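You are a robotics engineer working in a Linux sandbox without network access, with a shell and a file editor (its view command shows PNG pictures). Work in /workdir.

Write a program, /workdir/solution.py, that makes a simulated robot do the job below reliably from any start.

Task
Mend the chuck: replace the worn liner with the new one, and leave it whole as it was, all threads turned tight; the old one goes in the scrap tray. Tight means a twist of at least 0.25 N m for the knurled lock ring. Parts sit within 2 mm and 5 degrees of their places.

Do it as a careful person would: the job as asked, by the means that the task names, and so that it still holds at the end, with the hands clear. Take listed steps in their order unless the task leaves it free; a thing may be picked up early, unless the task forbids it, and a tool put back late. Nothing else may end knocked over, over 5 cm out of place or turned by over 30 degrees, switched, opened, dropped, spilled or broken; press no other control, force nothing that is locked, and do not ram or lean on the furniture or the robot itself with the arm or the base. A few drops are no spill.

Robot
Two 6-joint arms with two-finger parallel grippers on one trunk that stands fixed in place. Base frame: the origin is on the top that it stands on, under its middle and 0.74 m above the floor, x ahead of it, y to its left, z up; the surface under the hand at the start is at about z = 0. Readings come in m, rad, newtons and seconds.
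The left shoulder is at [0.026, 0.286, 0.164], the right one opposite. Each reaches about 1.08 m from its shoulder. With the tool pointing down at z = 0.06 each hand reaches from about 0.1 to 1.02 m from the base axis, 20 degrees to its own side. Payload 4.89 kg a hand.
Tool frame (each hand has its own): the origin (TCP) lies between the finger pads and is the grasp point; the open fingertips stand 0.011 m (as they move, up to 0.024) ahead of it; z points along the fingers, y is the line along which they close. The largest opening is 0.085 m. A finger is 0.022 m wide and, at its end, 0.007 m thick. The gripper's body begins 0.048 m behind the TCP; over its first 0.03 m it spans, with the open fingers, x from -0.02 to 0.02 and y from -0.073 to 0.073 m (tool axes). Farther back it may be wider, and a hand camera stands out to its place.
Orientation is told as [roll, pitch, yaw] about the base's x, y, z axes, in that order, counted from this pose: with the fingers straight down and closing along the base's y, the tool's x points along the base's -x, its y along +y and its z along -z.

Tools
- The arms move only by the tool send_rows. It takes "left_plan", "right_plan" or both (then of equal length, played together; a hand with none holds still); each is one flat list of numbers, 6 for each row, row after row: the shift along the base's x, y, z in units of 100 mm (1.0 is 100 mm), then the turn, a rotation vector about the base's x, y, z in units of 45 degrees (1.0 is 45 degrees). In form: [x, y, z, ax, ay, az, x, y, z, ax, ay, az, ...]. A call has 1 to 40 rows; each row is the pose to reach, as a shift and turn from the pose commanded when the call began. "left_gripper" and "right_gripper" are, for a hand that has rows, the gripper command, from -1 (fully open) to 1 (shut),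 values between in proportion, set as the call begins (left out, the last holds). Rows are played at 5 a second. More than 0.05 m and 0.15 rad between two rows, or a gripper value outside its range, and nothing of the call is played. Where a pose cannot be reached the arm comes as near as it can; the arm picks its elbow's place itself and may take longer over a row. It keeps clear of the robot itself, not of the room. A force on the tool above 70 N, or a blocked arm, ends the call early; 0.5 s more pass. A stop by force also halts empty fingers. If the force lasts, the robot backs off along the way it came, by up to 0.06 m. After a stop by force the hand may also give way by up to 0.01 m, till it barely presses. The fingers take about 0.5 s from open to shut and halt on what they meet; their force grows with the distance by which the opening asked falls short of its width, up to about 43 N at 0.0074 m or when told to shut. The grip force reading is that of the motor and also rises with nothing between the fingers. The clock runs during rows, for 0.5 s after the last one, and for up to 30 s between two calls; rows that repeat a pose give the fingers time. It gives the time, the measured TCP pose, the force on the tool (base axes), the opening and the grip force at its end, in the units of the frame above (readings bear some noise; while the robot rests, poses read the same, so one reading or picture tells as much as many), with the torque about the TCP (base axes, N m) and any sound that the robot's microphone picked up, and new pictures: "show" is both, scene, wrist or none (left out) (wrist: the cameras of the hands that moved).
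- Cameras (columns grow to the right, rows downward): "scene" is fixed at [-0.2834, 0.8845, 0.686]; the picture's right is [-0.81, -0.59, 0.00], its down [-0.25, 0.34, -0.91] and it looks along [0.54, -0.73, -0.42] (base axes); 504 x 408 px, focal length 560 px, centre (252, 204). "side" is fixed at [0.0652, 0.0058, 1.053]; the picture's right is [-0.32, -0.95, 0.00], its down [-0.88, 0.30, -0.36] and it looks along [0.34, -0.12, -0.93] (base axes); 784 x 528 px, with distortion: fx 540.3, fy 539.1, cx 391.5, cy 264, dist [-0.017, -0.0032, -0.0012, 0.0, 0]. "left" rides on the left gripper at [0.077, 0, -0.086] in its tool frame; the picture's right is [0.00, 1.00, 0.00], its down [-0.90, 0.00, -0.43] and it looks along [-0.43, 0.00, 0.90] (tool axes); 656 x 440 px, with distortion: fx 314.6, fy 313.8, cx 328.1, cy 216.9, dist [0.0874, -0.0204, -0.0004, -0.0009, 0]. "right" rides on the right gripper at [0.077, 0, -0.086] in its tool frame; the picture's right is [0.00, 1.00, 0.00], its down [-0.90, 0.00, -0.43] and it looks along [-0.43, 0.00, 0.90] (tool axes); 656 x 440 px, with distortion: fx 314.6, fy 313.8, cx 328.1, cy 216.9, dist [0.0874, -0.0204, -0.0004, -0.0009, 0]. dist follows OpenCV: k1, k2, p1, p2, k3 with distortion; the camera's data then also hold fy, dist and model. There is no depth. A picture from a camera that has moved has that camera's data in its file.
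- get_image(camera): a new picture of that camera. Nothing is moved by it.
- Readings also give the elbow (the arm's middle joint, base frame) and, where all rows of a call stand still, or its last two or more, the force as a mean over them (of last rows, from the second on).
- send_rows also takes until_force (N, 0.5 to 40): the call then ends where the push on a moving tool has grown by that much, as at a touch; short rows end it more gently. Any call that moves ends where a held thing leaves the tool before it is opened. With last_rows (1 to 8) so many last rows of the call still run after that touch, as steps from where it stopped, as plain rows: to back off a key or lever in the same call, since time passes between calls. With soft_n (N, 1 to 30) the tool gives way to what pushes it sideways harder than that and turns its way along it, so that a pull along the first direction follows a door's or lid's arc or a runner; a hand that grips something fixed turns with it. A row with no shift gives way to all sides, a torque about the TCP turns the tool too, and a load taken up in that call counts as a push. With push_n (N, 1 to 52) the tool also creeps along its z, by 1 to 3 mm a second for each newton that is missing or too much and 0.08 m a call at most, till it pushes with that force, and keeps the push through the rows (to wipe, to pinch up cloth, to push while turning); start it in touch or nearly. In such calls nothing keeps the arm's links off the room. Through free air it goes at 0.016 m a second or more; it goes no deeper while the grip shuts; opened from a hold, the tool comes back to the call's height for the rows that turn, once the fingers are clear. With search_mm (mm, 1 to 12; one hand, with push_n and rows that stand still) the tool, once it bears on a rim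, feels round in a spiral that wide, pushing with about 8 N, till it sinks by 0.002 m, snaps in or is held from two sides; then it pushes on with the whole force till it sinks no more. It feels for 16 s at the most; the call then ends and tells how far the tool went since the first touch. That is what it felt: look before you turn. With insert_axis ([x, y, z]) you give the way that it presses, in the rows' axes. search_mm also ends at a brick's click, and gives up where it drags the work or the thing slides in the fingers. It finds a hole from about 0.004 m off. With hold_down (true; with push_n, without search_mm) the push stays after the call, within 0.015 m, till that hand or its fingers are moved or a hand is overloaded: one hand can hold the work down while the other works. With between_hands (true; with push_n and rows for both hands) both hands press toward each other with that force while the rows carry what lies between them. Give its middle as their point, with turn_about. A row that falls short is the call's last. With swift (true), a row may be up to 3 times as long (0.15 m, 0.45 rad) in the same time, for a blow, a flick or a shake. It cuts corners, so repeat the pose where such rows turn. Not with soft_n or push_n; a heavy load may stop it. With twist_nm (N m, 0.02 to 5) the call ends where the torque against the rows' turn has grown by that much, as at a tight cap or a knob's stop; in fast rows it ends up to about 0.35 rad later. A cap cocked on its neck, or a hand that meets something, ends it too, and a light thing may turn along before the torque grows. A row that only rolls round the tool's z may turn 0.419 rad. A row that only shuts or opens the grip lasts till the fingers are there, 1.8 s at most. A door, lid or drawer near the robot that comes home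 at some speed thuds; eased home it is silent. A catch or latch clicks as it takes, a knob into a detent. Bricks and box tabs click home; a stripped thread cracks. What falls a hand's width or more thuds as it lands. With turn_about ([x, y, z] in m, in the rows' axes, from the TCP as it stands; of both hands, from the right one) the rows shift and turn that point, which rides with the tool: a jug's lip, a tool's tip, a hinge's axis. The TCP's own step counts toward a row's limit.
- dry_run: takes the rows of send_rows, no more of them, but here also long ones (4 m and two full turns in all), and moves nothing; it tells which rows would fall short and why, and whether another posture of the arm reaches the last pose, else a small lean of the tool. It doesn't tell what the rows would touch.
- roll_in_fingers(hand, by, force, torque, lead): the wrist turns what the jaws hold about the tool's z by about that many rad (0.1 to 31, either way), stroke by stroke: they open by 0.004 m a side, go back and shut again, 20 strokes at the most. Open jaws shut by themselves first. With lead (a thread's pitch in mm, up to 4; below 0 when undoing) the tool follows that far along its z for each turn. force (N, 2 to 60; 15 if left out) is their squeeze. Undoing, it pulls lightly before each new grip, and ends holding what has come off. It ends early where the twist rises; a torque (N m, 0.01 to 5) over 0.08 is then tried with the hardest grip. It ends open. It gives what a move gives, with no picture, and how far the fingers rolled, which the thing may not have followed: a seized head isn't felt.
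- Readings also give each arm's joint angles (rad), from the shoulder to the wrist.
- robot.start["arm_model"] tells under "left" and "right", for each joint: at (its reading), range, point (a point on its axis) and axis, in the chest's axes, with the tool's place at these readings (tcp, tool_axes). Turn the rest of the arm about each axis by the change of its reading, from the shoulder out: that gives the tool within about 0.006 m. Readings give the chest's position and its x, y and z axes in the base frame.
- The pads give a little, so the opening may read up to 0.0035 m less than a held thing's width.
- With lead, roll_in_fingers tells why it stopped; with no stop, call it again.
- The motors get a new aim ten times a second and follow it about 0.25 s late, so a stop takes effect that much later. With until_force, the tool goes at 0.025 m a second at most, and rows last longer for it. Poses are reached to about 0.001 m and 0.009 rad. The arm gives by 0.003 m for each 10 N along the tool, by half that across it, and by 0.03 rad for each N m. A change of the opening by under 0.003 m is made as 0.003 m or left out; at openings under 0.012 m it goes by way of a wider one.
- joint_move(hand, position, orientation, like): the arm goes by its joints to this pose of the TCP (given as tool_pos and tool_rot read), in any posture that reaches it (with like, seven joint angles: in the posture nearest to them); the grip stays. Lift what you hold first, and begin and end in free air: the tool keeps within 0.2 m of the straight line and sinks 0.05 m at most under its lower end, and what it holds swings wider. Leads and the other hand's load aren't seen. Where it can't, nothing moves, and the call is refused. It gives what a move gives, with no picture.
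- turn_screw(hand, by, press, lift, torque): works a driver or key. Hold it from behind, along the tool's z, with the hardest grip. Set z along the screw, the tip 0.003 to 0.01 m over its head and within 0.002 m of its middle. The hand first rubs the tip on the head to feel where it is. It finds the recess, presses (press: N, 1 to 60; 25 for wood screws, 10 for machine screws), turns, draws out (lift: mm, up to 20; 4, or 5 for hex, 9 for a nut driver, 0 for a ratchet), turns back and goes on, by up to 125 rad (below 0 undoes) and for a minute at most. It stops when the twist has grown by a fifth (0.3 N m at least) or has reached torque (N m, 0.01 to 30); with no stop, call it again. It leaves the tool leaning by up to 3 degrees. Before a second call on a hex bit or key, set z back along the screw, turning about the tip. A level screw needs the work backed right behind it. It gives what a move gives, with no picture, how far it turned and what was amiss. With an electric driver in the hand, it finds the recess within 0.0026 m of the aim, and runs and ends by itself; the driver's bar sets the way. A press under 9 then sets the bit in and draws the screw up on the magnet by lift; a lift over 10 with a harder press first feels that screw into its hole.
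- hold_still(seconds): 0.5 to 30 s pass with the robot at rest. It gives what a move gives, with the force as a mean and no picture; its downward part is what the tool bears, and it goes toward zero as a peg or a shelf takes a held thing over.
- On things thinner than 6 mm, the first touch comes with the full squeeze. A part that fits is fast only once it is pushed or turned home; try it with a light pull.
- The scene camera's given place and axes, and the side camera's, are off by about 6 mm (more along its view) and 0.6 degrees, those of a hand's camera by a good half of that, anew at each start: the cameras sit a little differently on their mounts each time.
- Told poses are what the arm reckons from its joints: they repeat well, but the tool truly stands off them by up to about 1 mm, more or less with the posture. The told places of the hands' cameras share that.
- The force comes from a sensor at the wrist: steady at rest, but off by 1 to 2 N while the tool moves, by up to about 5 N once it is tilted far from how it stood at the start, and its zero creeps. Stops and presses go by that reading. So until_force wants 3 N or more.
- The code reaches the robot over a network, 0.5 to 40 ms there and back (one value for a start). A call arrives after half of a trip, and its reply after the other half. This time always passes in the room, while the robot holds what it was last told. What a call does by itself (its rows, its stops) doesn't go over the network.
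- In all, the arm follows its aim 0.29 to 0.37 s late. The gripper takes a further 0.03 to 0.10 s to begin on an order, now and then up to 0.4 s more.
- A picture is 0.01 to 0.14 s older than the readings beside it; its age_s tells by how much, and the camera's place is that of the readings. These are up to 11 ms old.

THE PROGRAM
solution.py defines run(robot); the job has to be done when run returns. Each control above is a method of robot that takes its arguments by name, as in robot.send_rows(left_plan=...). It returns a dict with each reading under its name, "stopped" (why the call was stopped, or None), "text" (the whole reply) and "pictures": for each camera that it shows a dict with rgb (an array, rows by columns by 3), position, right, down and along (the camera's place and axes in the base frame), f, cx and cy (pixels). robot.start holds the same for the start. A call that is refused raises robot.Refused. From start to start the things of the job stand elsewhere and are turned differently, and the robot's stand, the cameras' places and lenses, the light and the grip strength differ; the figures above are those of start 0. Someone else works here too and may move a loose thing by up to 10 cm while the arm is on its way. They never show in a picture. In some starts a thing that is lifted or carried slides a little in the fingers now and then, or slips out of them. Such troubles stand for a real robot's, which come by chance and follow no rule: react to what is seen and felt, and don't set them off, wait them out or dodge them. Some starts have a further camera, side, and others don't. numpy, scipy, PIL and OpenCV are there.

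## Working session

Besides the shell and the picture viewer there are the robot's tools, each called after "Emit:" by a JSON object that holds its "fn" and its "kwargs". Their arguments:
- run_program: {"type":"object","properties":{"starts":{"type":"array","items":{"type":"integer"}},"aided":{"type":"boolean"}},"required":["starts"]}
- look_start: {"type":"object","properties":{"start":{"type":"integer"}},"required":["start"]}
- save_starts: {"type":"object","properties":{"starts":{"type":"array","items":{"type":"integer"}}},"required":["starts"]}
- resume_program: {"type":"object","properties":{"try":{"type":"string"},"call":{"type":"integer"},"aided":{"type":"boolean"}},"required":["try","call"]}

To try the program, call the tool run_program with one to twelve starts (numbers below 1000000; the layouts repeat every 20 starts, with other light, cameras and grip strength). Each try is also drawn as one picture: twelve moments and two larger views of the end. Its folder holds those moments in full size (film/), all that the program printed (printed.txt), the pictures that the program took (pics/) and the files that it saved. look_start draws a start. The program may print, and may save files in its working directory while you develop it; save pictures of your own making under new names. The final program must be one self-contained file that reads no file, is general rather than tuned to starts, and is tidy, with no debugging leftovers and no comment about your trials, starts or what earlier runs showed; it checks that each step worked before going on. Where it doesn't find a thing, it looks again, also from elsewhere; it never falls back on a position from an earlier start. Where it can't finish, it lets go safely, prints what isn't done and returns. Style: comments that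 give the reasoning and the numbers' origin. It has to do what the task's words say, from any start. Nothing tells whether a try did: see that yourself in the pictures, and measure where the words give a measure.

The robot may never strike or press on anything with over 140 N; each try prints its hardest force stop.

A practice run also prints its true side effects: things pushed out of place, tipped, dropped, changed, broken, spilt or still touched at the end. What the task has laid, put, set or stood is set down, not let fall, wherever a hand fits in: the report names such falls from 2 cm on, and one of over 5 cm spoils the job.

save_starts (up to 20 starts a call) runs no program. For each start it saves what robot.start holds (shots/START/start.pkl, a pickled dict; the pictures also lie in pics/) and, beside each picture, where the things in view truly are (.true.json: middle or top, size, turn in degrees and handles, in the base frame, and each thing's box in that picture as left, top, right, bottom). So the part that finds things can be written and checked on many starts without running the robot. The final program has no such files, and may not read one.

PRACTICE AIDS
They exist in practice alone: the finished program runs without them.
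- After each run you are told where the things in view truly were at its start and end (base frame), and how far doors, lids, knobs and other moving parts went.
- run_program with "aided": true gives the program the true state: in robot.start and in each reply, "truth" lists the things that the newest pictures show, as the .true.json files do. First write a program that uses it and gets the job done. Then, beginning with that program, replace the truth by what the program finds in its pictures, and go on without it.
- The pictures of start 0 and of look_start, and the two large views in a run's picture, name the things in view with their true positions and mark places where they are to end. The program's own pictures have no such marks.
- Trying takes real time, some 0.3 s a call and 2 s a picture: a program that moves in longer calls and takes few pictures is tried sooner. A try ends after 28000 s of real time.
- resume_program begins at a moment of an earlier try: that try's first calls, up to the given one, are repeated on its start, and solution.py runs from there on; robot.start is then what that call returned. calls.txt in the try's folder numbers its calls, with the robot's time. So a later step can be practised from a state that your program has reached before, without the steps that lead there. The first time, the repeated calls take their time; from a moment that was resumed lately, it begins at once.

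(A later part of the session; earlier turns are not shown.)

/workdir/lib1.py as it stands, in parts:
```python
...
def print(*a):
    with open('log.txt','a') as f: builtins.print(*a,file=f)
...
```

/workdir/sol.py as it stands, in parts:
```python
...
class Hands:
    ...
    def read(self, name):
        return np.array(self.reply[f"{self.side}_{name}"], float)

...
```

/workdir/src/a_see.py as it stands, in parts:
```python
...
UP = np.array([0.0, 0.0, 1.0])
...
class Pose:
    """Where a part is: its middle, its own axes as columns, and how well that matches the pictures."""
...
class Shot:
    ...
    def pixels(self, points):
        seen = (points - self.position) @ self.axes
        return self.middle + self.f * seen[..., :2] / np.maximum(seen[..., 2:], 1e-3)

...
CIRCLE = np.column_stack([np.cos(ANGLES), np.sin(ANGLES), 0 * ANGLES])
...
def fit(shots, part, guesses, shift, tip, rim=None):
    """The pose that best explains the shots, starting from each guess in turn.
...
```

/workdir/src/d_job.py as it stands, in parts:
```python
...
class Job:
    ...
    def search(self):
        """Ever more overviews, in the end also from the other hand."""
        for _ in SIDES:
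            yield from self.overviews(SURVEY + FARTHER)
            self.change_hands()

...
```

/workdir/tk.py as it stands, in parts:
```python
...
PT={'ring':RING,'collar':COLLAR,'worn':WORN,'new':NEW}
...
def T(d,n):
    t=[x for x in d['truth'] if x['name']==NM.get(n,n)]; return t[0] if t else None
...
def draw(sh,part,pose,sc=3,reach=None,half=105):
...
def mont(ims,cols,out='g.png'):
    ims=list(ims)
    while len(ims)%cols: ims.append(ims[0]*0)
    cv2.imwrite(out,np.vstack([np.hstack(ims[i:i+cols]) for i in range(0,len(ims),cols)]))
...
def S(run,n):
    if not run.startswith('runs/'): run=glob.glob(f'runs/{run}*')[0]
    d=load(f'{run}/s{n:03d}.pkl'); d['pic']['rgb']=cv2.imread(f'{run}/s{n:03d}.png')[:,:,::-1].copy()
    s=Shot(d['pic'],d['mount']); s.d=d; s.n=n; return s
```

```bash
cd /workdir && cat > lg.sh <<'E'
#!/bin/bash
# condensed log
grep -v "choose\|  tray \|go_above\|> lies_right\|> check_hold\|> still_there\|> locate\|< inspect\|< release\|> straddle\|< deliver\|< pick\|< bring" $1/log.txt | sed -e 's/Pose//g; s/  */ /g' | cut -c1-${2:-190}
E
chmod +x lg.sh; ./lg.sh runs/012_start0; ls runs/012_start0 | grep -v "^s[0-9]"; cat runs/012_start0/printed.txt
```

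```text
 0.0 #0 > survey
 16.6 #10 > calibrate
 35.9 #18 < calibrate None [0.0005 0.0008 0.0068 0.003 0.0055 0.002 ] [ 0.3595 -0.0494 0. ]
 35.9 #18 > change_hands
 42.7 #20 < change_hands None 
 50.7 #26 > calibrate
 69.9 #34 < calibrate None [ 0.0014 -0.0002 -0.0014 0.005 0.003 0.0014] [ 0.3591 -0.05 0. ]
 69.9 #34 < survey None 
 69.9 #34 > bring lock ring aside
 69.9 #34 > inspect lock ring [ 0.3591 -0.05 0.075 ]
 74.5 #40 fit [shot15,shot16] lock ring ([ 0.3599 -0.0499 0.0748] tilt 1.3 m 0.79) line 0.79 cover 0.90 ERR [-0.1 0.1 -0.2] true tilt 0
 74.5 #40 < locate ([ 0.3599 -0.0499 0.0748] tilt 1.3 m 0.79) 
 74.5 #40 < lies_right False 
 74.5 #40 > unscrew ([ 0.3599 -0.0499 0.0748] tilt 1.3 m 0.79)
 81.7 #43 move left [ 0.3591 -0.05 0.0828 0. 0. 0. ] -> [ 0.3593 -0.0497 0.0828 0.004 0.002 -0.003 ] F [0.1 0. 0.5] True 
 81.7 #43 < straddle True 
 81.7 #43 > roll -1 1.0
 82.8 #45 rolled -14.486 6 [0.3602, -0.0504, 0.0879] [-0.005, -0.002, 1.908] None
 152.3 #45 < roll 
 152.3 #45 > roll -1 1.0
 155.6 #49 rolled -6.283 3 [0.3601, -0.051, 0.0957] [-0.005, -0.003, 1.908] None
 188.3 #49 < roll it has come off its thread and is still held 
 188.3 #49 > lift lock ring ([ 0.3591 -0.05 0.0877] tilt 0.0 m 0.00)
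 190.4 #50 move left [ 0.3601 -0.051 0.1257 -0.005 -0.003 1.908 ] -> [ 0.36 -0.0508 0.126 -0.005 -0.003 1.908 ] F [-0.3 -0.4 -1.2] True 
 190.4 #51 fit [shot17] lock ring ([ 0.3592 -0.0502 0.1165] tilt 0.2 m 0.77) line 0.77 cover 0.95 ERR [-0.8 -0.2 -0.5] true tilt 0
 190.4 #51 < check_hold True hold [ 0.0008 0.0006 -0.0095] lean -0.001
 190.4 #51 < lift True 
 190.4 #51 < unscrew None 
 190.4 #51 > deliver aside
 190.4 #51 > lay _
 195.1 #54 fit [shot18] lock ring ([ 0.2193 -0.0502 0.1315] tilt 0.4 m 0.81) line 0.81 cover 0.96 ERR [-0.7 -0.2 -0.5] true tilt 0
 195.1 #54 < check_hold True hold [-0.0001 0.0003 -0.0088] lean 0.007
 199.8 #55 move left [ 0.2201 -0.0503 0.054 0. 0. 0. ] -> [ 0.2202 -0.0503 0.0541 -0.002 -0.004 0.003 ] F [-0.1 0. 0. ] True 
 199.8 #56 fit [shot19] lock ring ([ 0.2199 -0.0502 0.0453] tilt 0.3 m 0.82) line 0.82 cover 0.97 ERR [-1.1 -0.2 0.3] true tilt 0
 199.8 #56 < check_hold True hold [-0.0003 0.0001 -0.0088] lean 0.000
 203.4 #58 move left [ 0.2203 -0.0501 0.0188 0. 0. 0. ] -> [ 0.2201 -0.0504 0.0236 -0.004 0.005 0.003 ] F [-0.2 -0.5 0.9] False stopped in row 2 (left hand): the force on the tool changed by
 203.4 #59 fit [shot20] lock ring ([ 0.22 -0.0501 0.0147] tilt 0.1 m 0.76) line 0.76 cover 0.97 ERR [-1. -0.1 -0.3] true tilt 0
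 203.4 #59 < check_hold True hold [-0.0001 0.0004 -0.0089] lean -0.004
 203.4 #59 > release
 206.9 #61 < lay True 
 206.9 #61 > inspect lock ring [ 0.22 -0.0501 0.0147]
 210.6 #67 fit [shot21,shot22] lock ring ([ 0.2205 -0.0496 0.0152] tilt 0.5 m 0.87) line 0.87 cover 0.91 ERR [-0.5 0.4 0.2] true tilt 0
 210.6 #67 < locate ([ 0.2205 -0.0496 0.0152] tilt 0.5 m 0.87) 
 210.6 #67 < lies_right True 
 210.6 #67 > bring collar aside
 210.6 #67 > inspect collar [ 0.3591 -0.05 0.0787]
 217.4 #74 fit [shot23,shot24] collar ([ 0.3605 -0.05 0.0763] tilt 5.2 m 0.83) line 0.83 cover 0.81 ERR [ 0.5 0. -2.7] true tilt 0
 217.4 #74 < locate ([ 0.3605 -0.05 0.0763] tilt 5.2 m 0.83) 
 217.4 #74 < lies_right False 
 217.4 #74 > pick collar ([ 0.3605 -0.05 0.0763] tilt 5.2 m 0.83)
 222.0 #78 fit [shot25] collar ([ 0.3605 -0.0503 0.0763] tilt 4.2 m 0.80) line 0.80 cover 0.83 ERR [ 0.5 -0.3 -2.7] true tilt 0
 222.0 #78 < still_there True 
 224.8 #79 move left [ 0.3605 -0.05 0.0946 0. 0. 0. ] -> [ 0.3604 -0.0498 0.0953 0. -0.002 -0.005 ] F [-0.2 -0.1 0.4] True 
 224.8 #80 fit [shot26] collar ([ 0.36 -0.0502 0.0769] tilt 4.8 m 0.65) line 0.65 cover 0.85 ERR [ 0. -0.2 -2.1] true tilt 0
 224.8 #80 < still_there True 
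 226.4 #81 > lift collar ([ 0.3605 -0.05 0.0763] tilt 5.2 m 0.83)
 228.5 #82 move left [ 0.3605 -0.05 0.1256 0.005 0.003 -0.005 ] -> [ 0.3603 -0.0502 0.125 0.005 0.003 -0.005 ] F [-0.5 -0.2 -1.6] True 
 228.5 #83 fit [shot27] collar ([ 0.3589 -0.0497 0.1077] tilt 0.5 m 0.86) line 0.86 cover 0.91 ERR [-1.1 0.3 -0.3] true tilt 1
 228.5 #83 < check_hold True hold [-0.0013 0.0004 -0.0173] lean 0.003
 228.5 #83 < lift True 
 228.5 #83 > deliver aside
 228.5 #83 > lay _
 231.6 #86 fit [shot28] collar ([ 0.3954 -0.2048 0.1265] tilt 0.2 m 0.90) line 0.90 cover 0.93 ERR [-0.6 0.2 -0.5] true tilt 0
 231.6 #86 < check_hold True hold [-0.0009 0.0004 -0.0175] lean -0.002
 236.4 #87 move left [ 0.3959 -0.2054 0.0552 0. 0. 0. ] -> [ 0.3964 -0.2051 0.0555 0. -0.002 0.003 ] F [-0.3 -0.1 -0.6] True 
 236.4 #88 fit [shot29] collar ([ 0.3954 -0.2049 0.0381] tilt 0.2 m 0.92) line 0.92 cover 0.93 ERR [-0.6 0.1 -0.9] true tilt 0
 236.4 #88 < check_hold True hold [-0.0011 0.0002 -0.0174] lean -0.001
 242.2 #92 move left [ 0.3961 -0.2052 0.0201 0. 0. 0. ] -> [ 0.3952 -0.2052 0.0244 0.001 -0.002 0.004 ] F [-0.2 -0.1 1.3] False stopped in row 2 (left hand): the force on the tool changed by
 242.2 #93 fit [shot30] collar ([ 0.3939 -0.2051 0.0071] tilt 0.1 m 0.91) line 0.91 cover 0.94 ERR [-1.1 -0.1 -0.9] true tilt 0
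 242.2 #93 < check_hold True hold [-0.0013 0.0001 -0.0172] lean 0.003
 242.2 #93 > release
 245.5 #95 < lay True 
 245.5 #95 > inspect collar [ 0.3939 -0.2051 0.0071]
 245.5 #95 > change_hands
 253.2 #97 < change_hands None 
 261.9 #104 fit [shot31,shot32] collar ([ 0.3947 -0.2045 0.0066] tilt 1.0 m 0.88) line 0.88 cover 0.91 ERR [-0.3 0.5 -1.4] true tilt 0
 261.9 #104 < locate ([ 0.3947 -0.2045 0.0066] tilt 1.0 m 0.88) 
 261.9 #104 < lies_right True 
 267.8 #108 < locate_tray None 
 267.8 #108 > bring worn liner in the scrap tray
 267.8 #108 > inspect worn liner [ 0.3591 -0.05 0.07 ]
 273.8 #115 fit [shot34,shot35] worn liner ([ 0.3601 -0.0492 0.0688] tilt 1.0 m 0.84) line 0.84 cover 0.79 ERR [ 0.1 0.8 -1.2] true tilt 0
 273.8 #115 < locate ([ 0.3601 -0.0492 0.0688] tilt 1.0 m 0.84) 
 273.8 #115 < lies_right False 
 273.8 #115 > pick worn liner ([ 0.3601 -0.0492 0.0688] tilt 1.0 m 0.84)
 278.2 #119 fit [shot36] worn liner ([ 0.3594 -0.0491 0.0697] tilt 0.8 m 0.85) line 0.85 cover 0.84 ERR [-0.6 0.9 -0.3] true tilt 0
 278.2 #119 < still_there True 
 281.0 #120 move right [ 0.3601 -0.0492 0.0958 0. 0. 0. ] -> [ 0.3599 -0.0495 0.0959 -0.003 -0.002 0. ] F [-0.4 -0.3 0.1] True 
 281.0 #121 fit [shot37] worn liner ([ 0.3607 -0.0493 0.0676] tilt 1.2 m 0.67) line 0.67 cover 0.88 ERR [ 0.7 0.7 -2.4] true tilt 0
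 281.0 #121 < still_there True 
 282.5 #122 > lift worn liner ([ 0.3601 -0.0492 0.0688] tilt 1.0 m 0.84)
 284.6 #123 move right [ 0.36 -0.0494 0.1263 -0.003 -0.002 0. ] -> [ 0.3599 -0.0496 0.1256 -0.003 -0.002 0. ] F [ 0. -0.6 -0.8] True 
 284.6 #124 fit [shot38] worn liner ([ 0.3595 -0.0493 0.0988] tilt 1.1 m 0.89) line 0.89 cover 0.88 ERR [-0.5 0.7 -0.2] true tilt 0
 284.6 #124 < check_hold True hold [-0.0005 0.0004 -0.0268] lean -0.017
 284.6 #124 < lift True 
 284.6 #124 > deliver in the scrap tray
 284.6 #124 > lay _
 288.4 #127 fit [shot39] worn liner ([ 0.2622 -0.2626 0.1155] tilt 1.4 m 0.81) line 0.81 cover 0.85 ERR [ 0.2 0.4 -1.5] true tilt 0
 288.4 #127 < check_hold True hold [-0.0003 0.0003 -0.0273] lean -0.020
 292.4 #128 move right [ 0.2619 -0.2639 0.0736 0. 0. 0. ] -> [ 0.2611 -0.2641 0.0738 0.003 -0.002 0. ] F [ 0. -0.7 -0.5] True 
 292.4 #129 fit [shot40] worn liner ([ 0.2611 -0.2638 0.0465] tilt 1.3 m 0.68) line 0.68 cover 0.85 ERR [ 0.1 0.2 -1.5] true tilt 0
 292.4 #129 < check_hold True hold [-0. 0.0002 -0.0273] lean -0.018
 298.2 #133 move right [ 0.2617 -0.2637 0.0387 0. 0. 0. ] -> [ 0.2613 -0.2635 0.0422 0.004 -0.002 0. ] F [-0.3 -0.6 -0.2] False stopped in row 2 (right hand): the force on the tool changed b
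 298.2 #134 fit [shot41] worn liner ([ 0.2608 -0.2632 0.016 ] tilt 0.6 m 0.62) line 0.62 cover 0.75 ERR [-0.2 0.8 -1. ] true tilt 0
 298.2 #134 < check_hold True hold [-0.0005 0.0002 -0.0262] lean -0.007
 298.2 #134 > release
 301.8 #136 < lay True 
 301.8 #136 > inspect worn liner [ 0.2608 -0.2632 0.016 ]
 305.2 #142 fit [shot42,shot43] worn liner ([ 0.2613 -0.2626 0.0144] tilt 2.2 m 0.87) line 0.87 cover 0.66 ERR [ 0.3 1.4 -1.6] true tilt 0
 305.2 #142 < locate ([ 0.2613 -0.2626 0.0144] tilt 2.2 m 0.87) 
 305.2 #142 < lies_right True 
 305.2 #142 > bring new liner on the chuck
 305.2 #142 > inspect new liner [0.3517 0.0965 0.0122]
 312.9 #149 fit [shot44,shot45] new liner ([0.352 0.0979 0.011 ] tilt 0.7 m 0.95) line 0.95 cover 0.93 ERR [ 0. 0.9 -1. ] true tilt 0
 312.9 #149 < locate ([0.352 0.0979 0.011 ] tilt 0.7 m 0.95) 
 312.9 #149 < lies_right False 
 312.9 #149 > pick new liner ([0.352 0.0979 0.011 ] tilt 0.7 m 0.95)
 317.3 #153 fit [shot46] new liner ([0.3516 0.0977 0.0119] tilt 0.6 m 0.96) line 0.96 cover 0.93 ERR [-0.4 0.7 -0.1] true tilt 0
 317.3 #153 < still_there True 
 320.1 #154 move right [0.352 0.0979 0.033 0. 0. 0. ] -> [0.3512 0.0977 0.0331 0.004 0.001 0. ] F [-0.3 -0.6 -0.3] True 
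 320.1 #155 fit [shot47] new liner ([0.3515 0.0974 0.0114] tilt 0.2 m 0.94) line 0.94 cover 0.95 ERR [-0.5 0.4 -0.6] true tilt 0
 320.1 #155 < still_there True 
 321.6 #156 > lift new liner ([0.352 0.0979 0.011 ] tilt 0.7 m 0.95)
 323.9 #157 move right [0.3512 0.0977 0.0634 0.004 0.001 0. ] -> [0.3514 0.0976 0.0635 0.004 0. 0. ] F [-0.9 -0.7 -1.3] False stopped in row 2 (right hand): the held thing left the tool; the
 326.4 #159 < check_hold False hold [ 0.0009 0. -0.0224] lean -0.001
 326.4 #159 < lift False 
 329.0 #161 > inspect new liner [0.3523 0.0977 0.012 ]
 332.4 #167 fit [shot48,shot49] new liner ([0.352 0.0986 0.0108] tilt 0.4 m 0.93) line 0.93 cover 0.94 ERR [ 0. 0.6 -1.2] true tilt 0
 332.4 #167 < locate ([0.352 0.0986 0.0108] tilt 0.4 m 0.93) 
 332.4 #167 < lies_right False 
 332.4 #167 > pick new liner ([0.352 0.0986 0.0108] tilt 0.4 m 0.93)
 336.9 #171 fit [shot50] new liner ([0.3514 0.0987 0.0118] tilt 0.5 m 0.97) line 0.97 cover 0.93 ERR [-0.6 0.7 -0.2] true tilt 0
 336.9 #171 < still_there True 
 339.7 #172 move right [0.352 0.0986 0.0328 0. 0. 0. ] -> [ 0.3518 0.0985 0.0326 0. -0.005 0. ] F [-0.8 -0.5 -0.3] True 
 339.7 #173 fit [shot51] new liner ([0.3516 0.0983 0.0113] tilt 0.2 m 0.94) line 0.94 cover 0.94 ERR [-0.4 0.3 -0.7] true tilt 0
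 339.7 #173 < still_there True 
 341.3 #174 > lift new liner ([0.352 0.0986 0.0108] tilt 0.4 m 0.93)
 343.4 #175 move right [ 0.3518 0.0985 0.0631 0. -0.005 0. ] -> [ 0.3517 0.0984 0.0627 0. -0.005 0. ] F [-0.9 -1.2 -0.9] True 
 343.4 #176 fit [shot52] new liner ([0.351 0.099 0.0411] tilt 0.8 m 0.87) line 0.87 cover 0.94 ERR [-1. 1. 0.1] true tilt 0
 343.4 #176 < check_hold True hold [-0.0009 0.0006 -0.0216] lean -0.009
 343.4 #176 < lift True 
 343.4 #176 > deliver on the chuck
 343.4 #176 > lay _
 346.4 #179 fit [shot53] new liner ([ 0.3599 -0.0493 0.1161] tilt 0.8 m 0.86) line 0.86 cover 0.95 ERR [-0.1 0.7 -0.9] true tilt 0
 346.4 #179 < check_hold True hold [-0.0005 0.0005 -0.0214] lean -0.015
 348.3 #180 move right [ 0.3601 -0.05 0.1244 0. 0. 0. ] -> [ 0.3597 -0.0502 0.1249 0.002 0.002 0. ] F [-0.2 -1.1 -0.2] True 
 348.3 #181 fit [shot54] new liner ([ 0.3588 -0.0499 0.1034] tilt 0.4 m 0.87) line 0.87 cover 0.94 ERR [-1.2 1.1 -0.6] true tilt 0
 348.3 #181 < check_hold True hold [-0.0008 0.0002 -0.0215] lean -0.004
 353.1 #184 move right [ 0.3603 -0.0496 0.0894 0. 0. 0. ] -> [ 0.3601 -0.049 0.0936 0. 0.002 0. ] F [-0.5 -0.3 0. ] False stopped in row 2 (right hand): the force on the tool changed by as m
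 353.1 #185 fit [shot55] new liner ([ 0.3583 -0.0486 0.0728] tilt 1.7 m 0.64) line 0.64 cover 0.93 ERR [-1.7 0.4 0.8] true tilt 0
 353.1 #185 < check_hold True hold [-0.0017 0.0004 -0.0208] lean 0.027
 353.1 #185 > release
 356.6 #187 < lay True 
 356.6 #187 > inspect new liner [ 0.3583 -0.0486 0.0728]
 360.2 #193 fit [shot56,shot57] new liner ([ 0.3591 -0.0489 0.0701] tilt 4.7 m 0.74) line 0.74 cover 0.86 ERR [-0.9 0.1 0.1] true tilt 0
 360.2 #193 < locate ([ 0.3591 -0.0489 0.0701] tilt 4.7 m 0.74) 
 360.2 #193 < lies_right False 
 360.2 #193 > pick new liner ([ 0.3591 -0.0489 0.0701] tilt 4.7 m 0.74)
 364.5 #197 fit [shot58] new liner ([ 0.3593 -0.049 0.0702] tilt 3.7 m 0.76) line 0.76 cover 0.89 ERR [-0.7 0. 0.2] true tilt 0
 364.5 #197 < still_there True 
 367.3 #198 move right [ 0.3591 -0.0489 0.0958 0. 0. 0. ] -> [ 0.3587 -0.049 0.096 0. 0.002 0. ] F [-0.8 -0.3 -0.3] True 
 367.3 #199 fit [shot59] new liner ([ 0.3601 -0.049 0.0689] tilt 3.1 m 0.61) line 0.61 cover 0.89 ERR [ 0.1 -0. -1.1] true tilt 0
 367.3 #199 < still_there True 
 368.9 #200 > lift new liner ([ 0.3591 -0.0489 0.0701] tilt 4.7 m 0.74)
 371.0 #201 move right [ 0.3596 -0.0486 0.1264 0. 0.003 0. ] -> [ 0.3593 -0.0485 0.1258 0. 0.002 0. ] F [-0.7 -0.4 -1.2] True 
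 371.0 #202 fit [shot60] new liner ([ 0.3593 -0.0481 0.0994] tilt 0.7 m 0.89) line 0.89 cover 0.95 ERR [-0.7 0.9 0.4] true tilt 0
 371.0 #202 < check_hold True hold [ 0. 0.0004 -0.0264] lean -0.013
 371.0 #202 < lift True 
 371.0 #202 > deliver on the chuck
 371.0 #202 > lay _
 372.6 #205 fit [shot61] new liner ([ 0.3591 -0.049 0.1152] tilt 1.0 m 0.86) line 0.86 cover 0.94 ERR [-0.9 1. 0.2] true tilt 0
 372.6 #205 < check_hold True hold [-0.0004 0.001 -0.0266] lean -0.020
 374.5 #206 move right [ 0.3599 -0.0504 0.127 0. 0. 0. ] -> [ 0.3595 -0.0498 0.1272 -0.002 -0.01 0. ] F [-0.4 -0.5 0.1] True 
 374.5 #207 fit [shot62] new liner ([ 0.3595 -0.0492 0.1016] tilt 1.4 m 0.88) line 0.88 cover 0.93 ERR [-1.5 0.8 0.6] true tilt 1
 374.5 #207 < check_hold True hold [-0.0003 0.0007 -0.0256] lean -0.014
 380.3 #211 move right [ 0.3598 -0.0501 0.0909 0. 0. 0. ] -> [ 0.3592 -0.0507 0.0957 0. 0.001 0. ] F [-0.9 -0.2 -0.3] False stopped in row 2 (right hand): the force on the tool changed by as
 380.3 #212 fit [shot63] new liner ([ 0.3562 -0.0501 0.0735] tilt 3.0 m 0.58) line 0.58 cover 0.87 ERR [-3.8 0.9 2.5] true tilt 0
 380.3 #212 < check_hold True hold [-0.003 0.0006 -0.0223] lean 0.050
 380.3 #212 > release
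 383.6 #214 < lay True 
 383.6 #214 > inspect new liner [ 0.3562 -0.0501 0.0735]
 387.2 #220 fit [shot64,shot65] new liner ([ 0.3597 -0.0498 0.0689] tilt 3.0 m 0.79) line 0.79 cover 0.91 ERR [-0.3 0.2 -1.1] true tilt 0
 387.2 #220 < locate ([ 0.3597 -0.0498 0.0689] tilt 3.0 m 0.79) 
 387.2 #220 < lies_right True 
 387.2 #220 > bring collar on the chuck
 387.2 #220 > inspect collar [ 0.3944 -0.2029 0.0072]
 393.9 #227 fit [shot66,shot67] collar ([ 0.3951 -0.2042 0.0062] tilt 1.1 m 0.87) line 0.87 cover 0.91 ERR [ 0.1 0.8 -1.8] true tilt 0
 393.9 #227 < locate ([ 0.3951 -0.2042 0.0062] tilt 1.1 m 0.87) 
 393.9 #227 < lies_right False 
 393.9 #227 > pick collar ([ 0.3951 -0.2042 0.0062] tilt 1.1 m 0.87)
 398.4 #231 fit [shot68] collar ([ 0.3944 -0.2044 0.0075] tilt 0.7 m 0.84) line 0.84 cover 0.90 ERR [-0.6 0.6 -0.5] true tilt 0
 398.4 #231 < still_there True 
 401.1 #232 move right [ 0.3951 -0.2042 0.0217 0. 0. 0. ] -> [ 0.3952 -0.2042 0.0219 -0.002 0. 0. ] F [-0.5 -0.5 0.1] True 
 401.1 #233 fit [shot69] collar ([ 0.3943 -0.2044 0.0071] tilt 0.1 m 0.90) line 0.90 cover 0.94 ERR [-0.7 0.6 -0.9] true tilt 0
 401.1 #233 < still_there True 
 402.9 #234 > lift collar ([ 0.3951 -0.2042 0.0062] tilt 1.1 m 0.87)
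 405.0 #235 move right [ 0.3951 -0.2042 0.052 -0.002 0. 0. ] -> [ 0.3946 -0.2044 0.0513 -0.002 0. 0. ] F [-0.9 -0.3 -1.6] True 
 405.0 #236 fit [shot70] collar ([ 0.3938 -0.2037 0.0365] tilt 0.5 m 0.90) line 0.90 cover 0.94 ERR [-0.2 0.3 -0.5] true tilt 0
 405.0 #236 < check_hold True hold [-0.0008 0.0008 -0.0148] lean -0.008
 405.0 #236 < lift True 
 405.0 #236 > deliver on the chuck
 405.0 #236 > lay _
 408.4 #239 fit [shot71] collar ([ 0.3594 -0.0491 0.1276] tilt 0.5 m 0.85) line 0.85 cover 0.94 ERR [-0.6 0.9 -0.4] true tilt 0
 408.4 #239 < check_hold True hold [-0.0007 0.0006 -0.0148] lean -0.008
 410.4 #240 move right [ 0.3602 -0.05 0.1237 0. 0. 0. ] -> [ 0.361 -0.0502 0.1236 -0.002 0. 0. ] F [-1. -0.7 -1.1] True 
 410.4 #241 fit [shot72] collar ([ 0.36 -0.0498 0.1087] tilt 0.3 m 0.75) line 0.75 cover 0.92 ERR [-1. 0.2 -0.3] true tilt 0
 410.4 #241 < check_hold True hold [-0.001 0.0004 -0.0149] lean 0.002
 416.2 #245 move right [ 0.3605 -0.0498 0.0887 0. 0. 0. ] -> [ 0.3601 -0.0498 0.0927 -0.002 0. 0. ] F [ 0. -0.2 0.5] False stopped in row 2 (right hand): the force on the tool changed by as 
 416.2 #246 fit [shot73] collar ([ 0.3594 -0.0495 0.078 ] tilt 0.3 m 0.84) line 0.84 cover 0.87 ERR [-0.6 0.5 -1. ] true tilt 0
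 416.2 #246 < check_hold True hold [-0.0007 0.0004 -0.0147] lean -0.002
 416.2 #246 > release
 419.6 #248 < lay True 
 419.6 #248 > inspect collar [ 0.3594 -0.0495 0.078 ]
 423.1 #254 fit [shot74,shot75] collar ([ 0.3602 -0.0492 0.0769] tilt 1.8 m 0.85) line 0.85 cover 0.80 ERR [ 0.2 0.8 -2.1] true tilt 0
 423.1 #254 < locate ([ 0.3602 -0.0492 0.0769] tilt 1.8 m 0.85) 
 423.1 #254 < lies_right True 
 423.1 #254 > bring lock ring on the chuck
 423.1 #254 > inspect lock ring [ 0.2205 -0.0496 0.0152]
 430.1 #261 fit [shot76,shot77] lock ring ([ 0.2206 -0.049 0.0148] tilt 0.1 m 0.91) line 0.91 cover 0.92 ERR [-0.4 1. -0.2] true tilt 0
 430.1 #261 < locate ([ 0.2206 -0.049 0.0148] tilt 0.1 m 0.91) 
 430.1 #261 < lies_right False 
 430.1 #261 > pick lock ring ([ 0.2206 -0.049 0.0148] tilt 0.1 m 0.91)
 434.9 #265 fit [shot78] lock ring ([ 0.2203 -0.0495 0.0148] tilt 0.3 m 0.90) line 0.90 cover 0.94 ERR [-0.7 0.5 -0.2] true tilt 0
 434.9 #265 < still_there True 
 437.7 #266 move right [ 0.2206 -0.049 0.0228 0. 0. 0. ] -> [ 0.2211 -0.0489 0.023 0.002 0. 0. ] F [ 0. -0.4 -0.5] True 
 437.7 #267 fit [shot79] lock ring ([ 0.2201 -0.0495 0.0145] tilt 0.1 m 0.82) line 0.82 cover 0.97 ERR [-0.9 0.5 -0.5] true tilt 0
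 437.7 #267 < still_there True 
 439.3 #268 > lift lock ring ([ 0.2206 -0.049 0.0148] tilt 0.1 m 0.91)
 441.4 #269 move right [ 0.2208 -0.049 0.053 0.002 0. 0. ] -> [ 0.2205 -0.0491 0.0527 0.002 0. 0. ] F [-0.8 -1.1 -1. ] True 
 441.4 #270 fit [shot80] lock ring ([ 0.2198 -0.0489 0.045 ] tilt 0.6 m 0.81) line 0.81 cover 0.97 ERR [-0.2 0.1 -0. ] true tilt 0
 441.4 #270 < check_hold True hold [-0.0007 0.0001 -0.0077] lean -0.011
 441.4 #270 < lift True 
 441.4 #270 > deliver on the chuck
 441.4 #270 > lay _
 444.7 #273 fit [shot81] lock ring ([ 0.36 -0.0494 0.1297] tilt 0.8 m 0.62) line 0.62 cover 0.97 ERR [-1. 0.6 -0.3] true tilt 1
 444.7 #273 < check_hold True hold [-0.0006 0.0002 -0.0082] lean -0.009
 446.7 #274 move right [ 0.3601 -0.0496 0.1194 0. 0. 0. ] -> [ 0.3595 -0.0494 0.12 0.002 0.003 0. ] F [-0.8 -0.2 -0.9] True 
 446.7 #275 fit [shot82] lock ring ([ 0.3587 -0.049 0.1117] tilt 0.1 m 0.56) line 0.56 cover 0.96 ERR [-0.3 0. -0.3] true tilt 0
 446.7 #275 < check_hold True hold [-0.0008 0.0004 -0.0083] lean -0.002
 452.5 #279 move right [ 0.3603 -0.0498 0.0843 0. 0. 0. ] -> [ 0.36 -0.0499 0.0893 -0.003 0. 0. ] F [-0.2 -0.6 0.7] False stopped in row 2 (right hand): the force on the tool changed by as m
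 452.5 #280 fit [shot83] lock ring ([ 0.3594 -0.0494 0.0809] tilt 0.3 m 0.54) line 0.54 cover 0.97 ERR [-0.6 0.6 -0.1] true tilt 0
 452.5 #280 < check_hold True hold [-0.0006 0.0005 -0.0084] lean 0.003
 452.5 #280 > release
 456.0 #282 < lay True 
 456.0 #282 > inspect lock ring [ 0.3594 -0.0494 0.0809]
 459.6 #288 fit [shot84,shot85] lock ring ([ 0.3598 -0.0491 0.0809] tilt 0.5 m 0.75) line 0.75 cover 0.89 ERR [-0.2 0.9 -0.1] true tilt 0
 459.6 #288 < locate ([ 0.3598 -0.0491 0.0809] tilt 0.5 m 0.75) 
 459.6 #288 < lies_right True 
 459.6 #288 > stack_is_whole
 462.4 #290 < stack_is_whole True 
 462.4 #290 > tighten
 468.3 #293 move right [ 0.3595 -0.0494 0.0889 0. 0. 0. ] -> [ 0.3593 -0.0499 0.0894 -0.007 -0.002 0. ] F [-0.7 -0.1 -0.1] True 
 468.3 #293 < straddle True 
 468.3 #293 > roll 1 0.5
 471.6 #297 rolled 17.802 7 [0.3599, -0.0494, 0.0853] [0.0, -0.002, -2.08] None
 541.0 #297 < roll 
 541.0 #297 > roll 1 0.5
 542.1 #299 rolled 2.199 3 [0.3595, -0.0497, 0.0858] [0.0, -0.004, -0.833] None
 568.5 #299 < roll the twist at the wrist rose to the torque asked for 
 571.1 #301 > inspect lock ring [ 0.3598 -0.0491 0.0809]
 575.9 #307 fit [shot87,shot88] lock ring ([ 0.36 -0.0491 0.0742] tilt 1.2 m 0.77) line 0.77 cover 0.87 ERR [-0. 0.9 -0.8] true tilt 0
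 575.9 #307 < locate ([ 0.36 -0.0491 0.0742] tilt 1.2 m 0.77) 
 575.9 #307 < lies_right True 
 575.9 #307 < tighten True 
 575.9 #307 > finish
 583.2 #309 < finish None 
calls.txt
film
film.png
log.txt
pics
printed.txt
solution.py
Done: the new liner is in, the lock ring is tight and the worn liner lies in the scrap tray.
calls 309 shots 88 real 801
```

View /workdir/runs/012_start0/film.png

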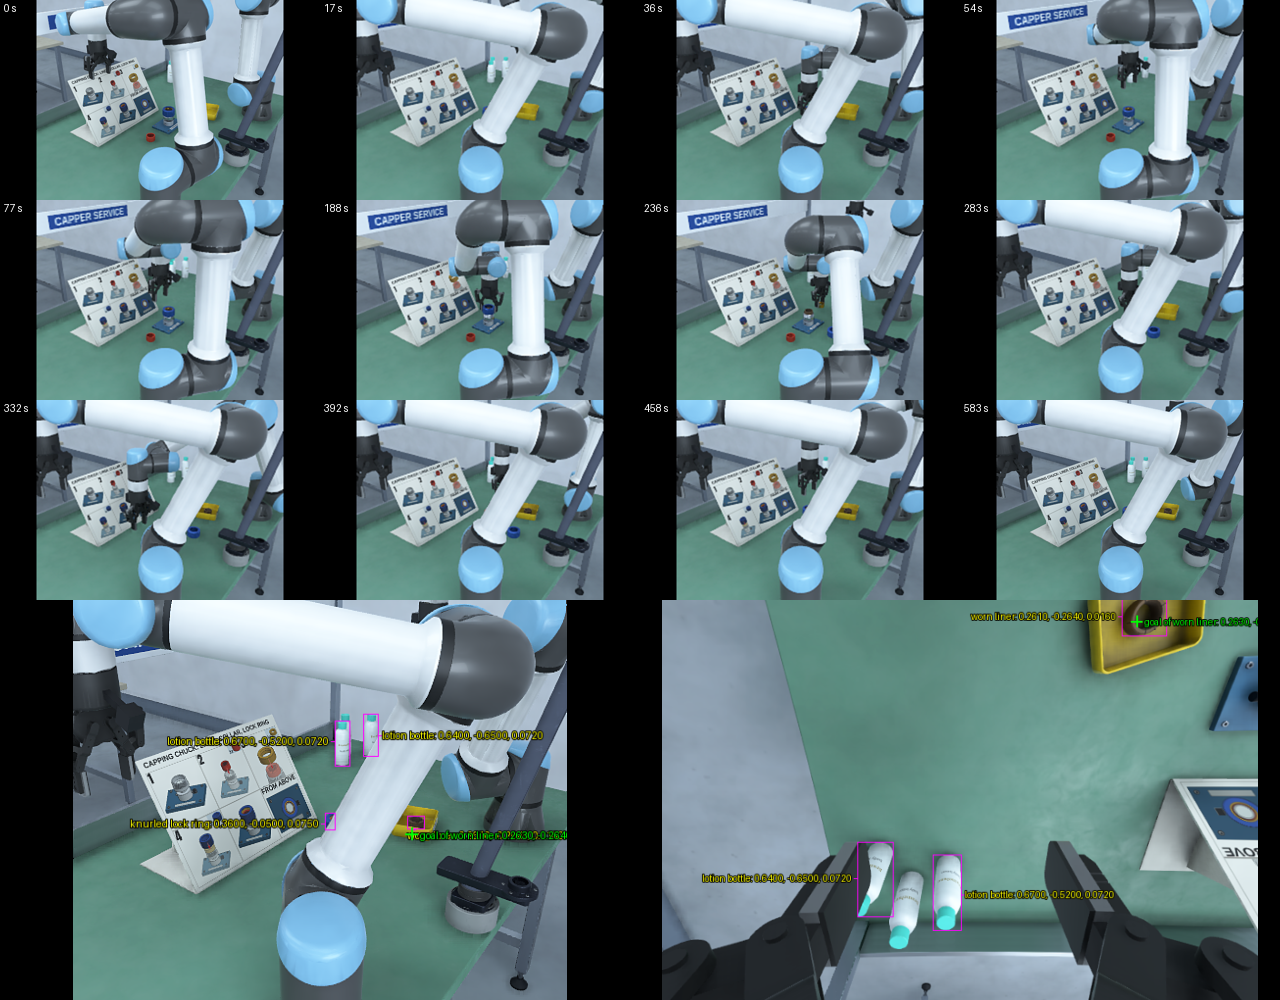

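```bash
cd /workdir && export OMP_NUM_THREADS=1 && cat > an.py <<'E'
"""anomalies in a debug log"""
import sys,re,glob,numpy as np
def short(l): return re.sub(r' +',' ',l.replace('Pose','')).strip()[:175]
for run in sorted(sum([glob.glob('runs/'+a+'*') for a in sys.argv[1:]],[])):
    try: L=open(run+'/log.txt').read().splitlines()
    except Exception: continue
    print('=====',run,open(run+'/printed.txt').read().strip().replace('\n',' | ')[-150:].replace('the new liner is in, the lock ring is tight and the worn liner lies in the scrap tray',''))
    laid=False; seq=[]
    for l in L:
        s=short(l); show=False
        m=re.search(r'ERR \[([^\]]*)\] true tilt (\d+)',l)
        if ' fit ' in l:
            mt=float(re.search(r' m ([\d.]+)\)',l).group(1)); show=mt<0.5
            if m:
                e=np.array(m.group(1).split(),float); tl=float(re.search(r'tilt ([\d.]+) m',l).group(1))
                show|=np.hypot(*e[:2])>2.2 or abs(e[2])>3.2 or abs(tl-int(m.group(2)))>4.5
        if re.search(r'< (still_there|lift|lay|straddle|go_above|check_hold|stack_is_whole|tighten) False|< (inspect|choose) None|Traceback|Error',l): show=True
        if ' move ' in l and 'False' in l and 'force on the tool changed' not in l: show=True
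        if '< lay True' in l: laid=True
        if '< lies_right' in l:
            if laid and 'False' in l: show=True
            laid=False
        if '> bring' in l: seq.append(s.split()[1]+' '+' '.join(s.split()[3:5])[:12].replace('bring ',''))
        if '> change_hands' in l: seq.append('<>')
        if show: print('  ',s)
    print('   seq:',' '.join(seq),'| dry fails',sum(' dry ' in l for l in L))
E
python an.py 012; cat > g2.py <<'E'
from tk import *
ims=[]
def show(run,ns,name):
    sh=[S(run,n) for n in ns]; t=T(sh[0].d,name); c=np.array(t['centre']); P=PT[name]
    ch=np.array([.3598,-.05,0]); rim=ch+CIRCLE*.021+UP*.071 if P.soft else None
    p=fit(sh,P,[Pose(c,np.eye(3))],[.008]*3,(.3,.3),rim)
    print(ns,np.round((p.centre-c)*1e3,1),'top',np.round((p.centre+p.axis*P.half-c-UP*P.half)*1e3,1),'%.1f m %.2f'%(np.degrees(p.tilt),p.match))
    for s in sh: ims.append(draw(s,P,p,4,half=60) if len(sh)>1 else cv2.resize(draw(s,P,p,2,half=110),(480,480)))
show('012_start0',(23,24),'collar');show('012_start0',(56,57),'new');show('012_start0',(74,75),'collar');show('012_start0',(63,),'new');show('012_start0',(26,),'collar')
mont(ims,4)
E
python g2.py
```

```text
===== runs/012_start0 Done: . | calls 309 shots 88 real 801
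   217.4 #74 fit [shot23,shot24] collar ([ 0.3605 -0.05 0.0763] tilt 5.2 m 0.83) line 0.83 cover 0.81 ERR [ 0.5 0. -2.7] true tilt 0
   224.8 #80 fit [shot26] collar ([ 0.36 -0.0502 0.0769] tilt 4.8 m 0.65) line 0.65 cover 0.85 ERR [ 0. -0.2 -2.1] true tilt 0
   323.9 #157 move right [0.3512 0.0977 0.0634 0.004 0.001 0. ] -> [0.3514 0.0976 0.0635 0.004 0. 0. ] F [-0.9 -0.7 -1.3] False stopped in row 2 (right hand): the held thing left
   326.4 #159 < check_hold False hold [ 0.0009 0. -0.0224] lean -0.001
   326.4 #159 < lift False
   360.2 #193 fit [shot56,shot57] new liner ([ 0.3591 -0.0489 0.0701] tilt 4.7 m 0.74) line 0.74 cover 0.86 ERR [-0.9 0.1 0.1] true tilt 0
   360.2 #193 < lies_right False
   380.3 #212 fit [shot63] new liner ([ 0.3562 -0.0501 0.0735] tilt 3.0 m 0.58) line 0.58 cover 0.87 ERR [-3.8 0.9 2.5] true tilt 0
   seq: <> #34 lock #67 collar <> #108 worn #142 new #220 collar #254 lock | dry fails 0
===== runs/012_start1 Done: . | calls 369 shots 107 real 919
   229.8 #80 fit [shot25] collar ([0.3609 0.1002 0.0767] tilt 4.6 m 0.81) line 0.81 cover 0.85 ERR [ 0.9 0.2 -2.3] true tilt 0
   294.8 #133 fit [shot41] worn liner ([ 0.2329 -0.0024 0.0149] tilt 4.6 m 0.35) line 0.35 cover 0.72 ERR [-0.1 0.6 -1.1] true tilt 0
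   337.0 #174 fit [shot52,shot53] new liner ([0.3594 0.1011 0.0709] tilt 4.9 m 0.74) line 0.74 cover 0.82 ERR [-0.6 1.1 0.9] true tilt 0
   337.0 #174 < lies_right False
   357.6 #193 fit [shot59] new liner ([0.3576 0.1003 0.0727] tilt 2.1 m 0.61) line 0.61 cover 0.88 ERR [-2.4 0.3 1.7] true tilt 0
   365.0 #201 fit [shot60,shot61] new liner ([0.3598 0.1005 0.0696] tilt 4.6 m 0.76) line 0.76 cover 0.83 ERR [-0.2 0.5 -0.4] true tilt 0
   385.9 #219 move left [0.3606 0.0997 0.1424 0. 0. 0. ] -> [ 0.2408 0.2204 0.1404 0.004 -0.004 0.006 ] F [ 0. -0.1 -0.9] False stopped in row 5 (left hand): the held thing left 
   388.6 #221 < check_hold False hold [-0.0008 0.0005 -0.0144] lean -0.000
   388.6 #221 < lay False
   395.9 #233 fit [shot69,shot70] collar ([0.2465 0.2576 0.0019] tilt 168.0 m 0.38) line 0.62 cover 0.37 ERR [ 2.5 0.6 -6.1] true tilt 0
   400.7 #240 fit [shot71,shot72] collar ([0.2463 0.2578 0.0015] tilt 168.7 m 0.42) line 0.63 cover 0.40 ERR [ 2.3 0.8 -6.5] true tilt 0
   409.5 #244 fit [shot73] collar ([0.2463 0.2578 0.0015] tilt 168.7 m 0.00) line 0.00 cover 0.00 ERR [-7.7 99.8 -6.5] true tilt 0
   409.5 #244 < still_there False
   421.6 #257 fit [shot76,shot77] collar ([0.2568 0.1584 0.0017] tilt 169.7 m 0.41) line 0.61 cover 0.40 ERR [ 2.8 0.4 -6.3] true tilt 0
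   430.4 #261 fit [shot78] collar ([0.2586 0.159 0.0102] tilt 172.2 m 0.35) line 0.35 cover 0.89 ERR [4.6 1. 2.2] true tilt 0
   430.4 #261 < still_there False
   450.0 #275 move left [ 0.2544 0.1589 0.0533 -0.007 0. 0. ] -> [ 0.2545 0.1588 0.0522 -0.007 -0.002 0. ] F [ 0.1 -0.3 -0.4] False stopped in row 2 (left hand): the held thing l
   452.7 #277 < check_hold False hold [ 0.0002 -0. -0.0163] lean -0.009
   452.7 #277 < lift False
   seq: <> #34 lock #69 collar #107 worn #141 new #201 collar #312 lock | dry fails 2
(23, 24) [ 0.5  0.  -2.6] top [-0.1  0.3 -2.7] 5.2 m 0.83
(56, 57) [-1.   0.1  0.2] top [-0.3  0.8  0.1] 4.8 m 0.74
(74, 75) [ 0.2  0.8 -2.1] top [-0.   0.8 -2.1] 1.8 m 0.85
(63,) [ 2.4  2.  -5.2] top [ 2.3  0.6 -5.2] 6.6 m 0.55
(26,) [ 0.2 -0.2 -2.4] top [-0.6 -0.1 -2.4] 5.6 m 0.65
```

View /workdir/g.png

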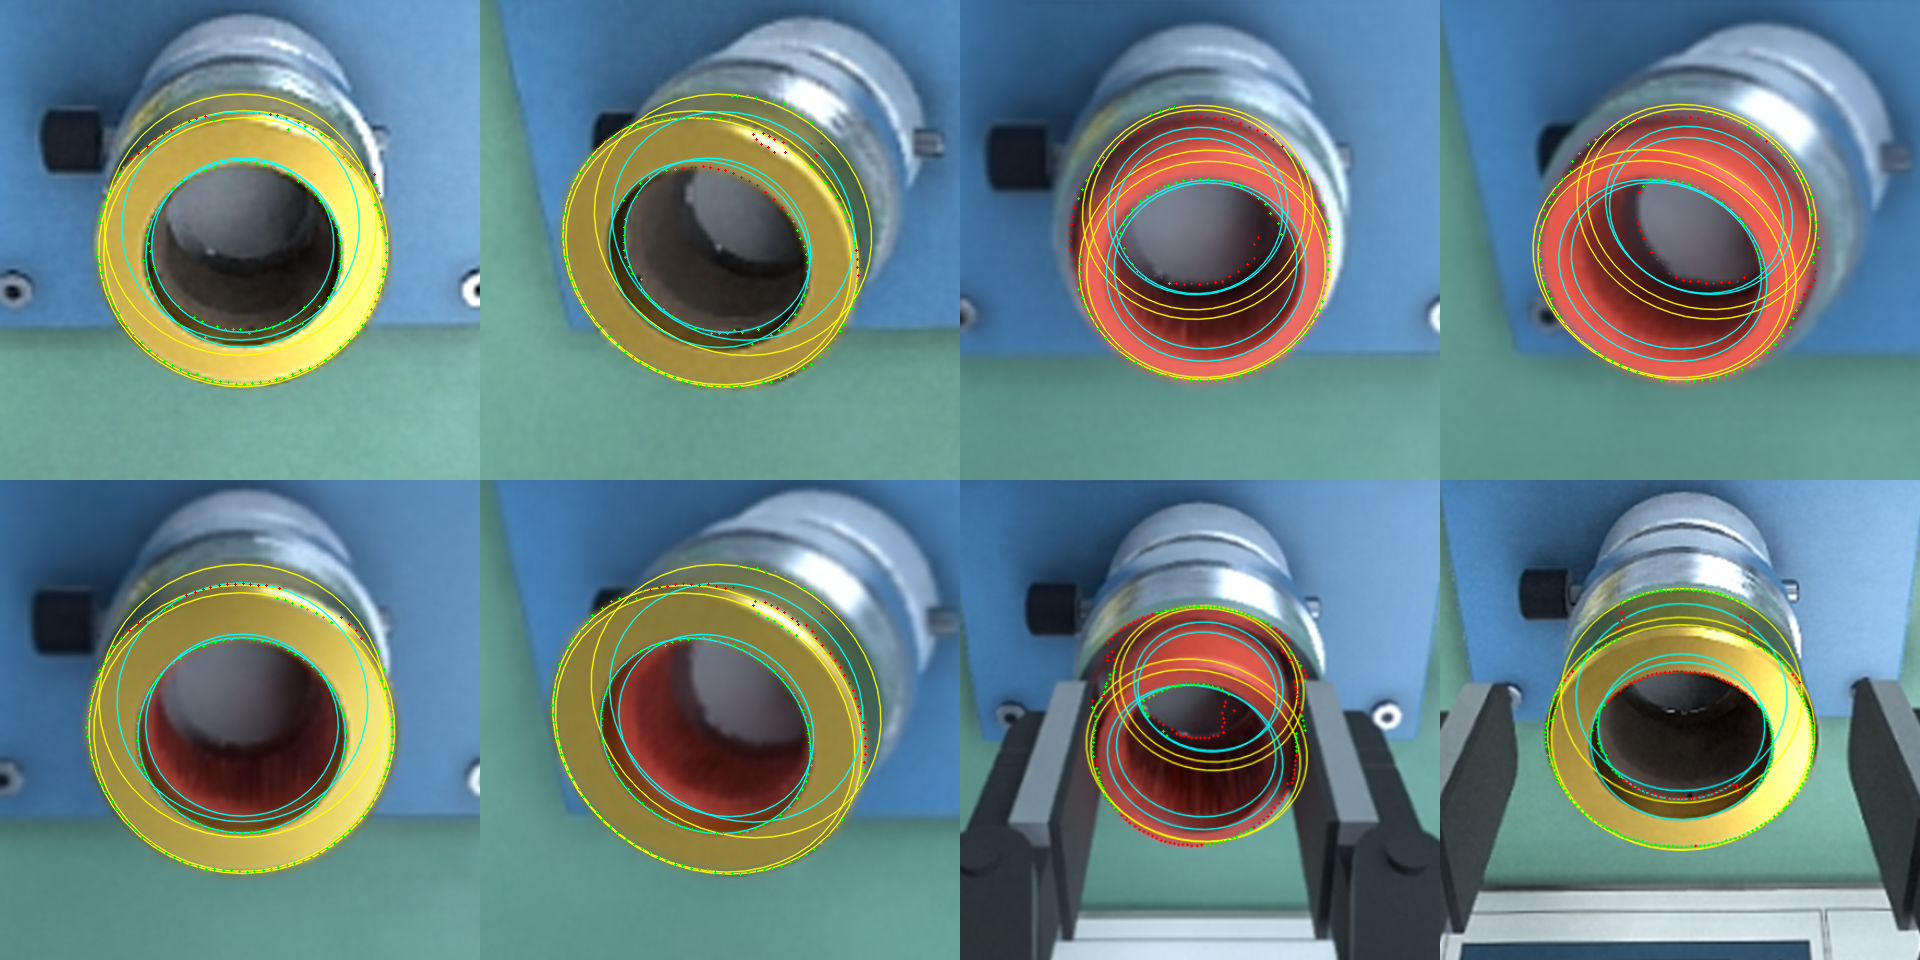

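```bash
cd /workdir && export OMP_NUM_THREADS=1 && cat > g2.py <<'E'
from tk import *
ims=[]
def show(run,ns,name):
    sh=[S(run,n) for n in ns]; t=T(sh[0].d,name); c=np.array(t['centre']); P=PT[name]
    p=fit(sh,P,[Pose(c,np.eye(3))],[.008]*3,(.3,.3),None)
    print(ns,np.round((p.centre-c)*1e3,1),'%.1f m %.2f'%(np.degrees(p.tilt),p.match),p.on_line,p.cover)
    for s in sh: ims.append(draw(s,P,p,4,half=60))
    for s in sh:
        r=s.rgb.copy(); s.rgb=np.repeat(s.masks[P.colour][...,None].astype(np.uint8)*100,3,2)+r//2; ims.append(draw(s,P,p,4,half=60)); s.rgb=r
    s=sh[0]
    for nm,pts in (('top',c+CIRCLE*.02+UP*.0077),('mat',c+CIRCLE*.05-UP*.0077)):
        u=np.round(s.pixels(pts)).astype(int); print(nm,s.rgb[u[::6,1],u[::6,0]].tolist())
show('012_start1',(69,70),'collar');show('012_start1',(76,77),'collar')
mont(ims,4)
E
python g2.py
```

```text
(69, 70) [  5.2  -0.6 -14.7] 23.2 m 0.33 0.5398809764245917 0.36945169712793735
top [[244, 206, 86], [255, 249, 138], [255, 254, 154], [243, 204, 85], [178, 145, 56], [182, 152, 63], [188, 156, 63], [210, 173, 70]]
mat [[116, 156, 135], [127, 164, 143], [128, 167, 147], [122, 160, 139], [101, 143, 120], [95, 138, 115], [110, 153, 130], [108, 151, 128]]
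(76, 77) [  5.7  -0.7 -14.3] 23.7 m 0.34 0.5259142801514776 0.3825591586327783
top [[228, 189, 75], [253, 232, 108], [255, 243, 124], [237, 195, 76], [163, 133, 50], [173, 142, 55], [185, 152, 63], [199, 163, 67]]
mat [[92, 127, 109], [123, 162, 138], [126, 167, 143], [125, 164, 141], [107, 152, 126], [107, 149, 123], [110, 153, 125], [108, 149, 125]]
```

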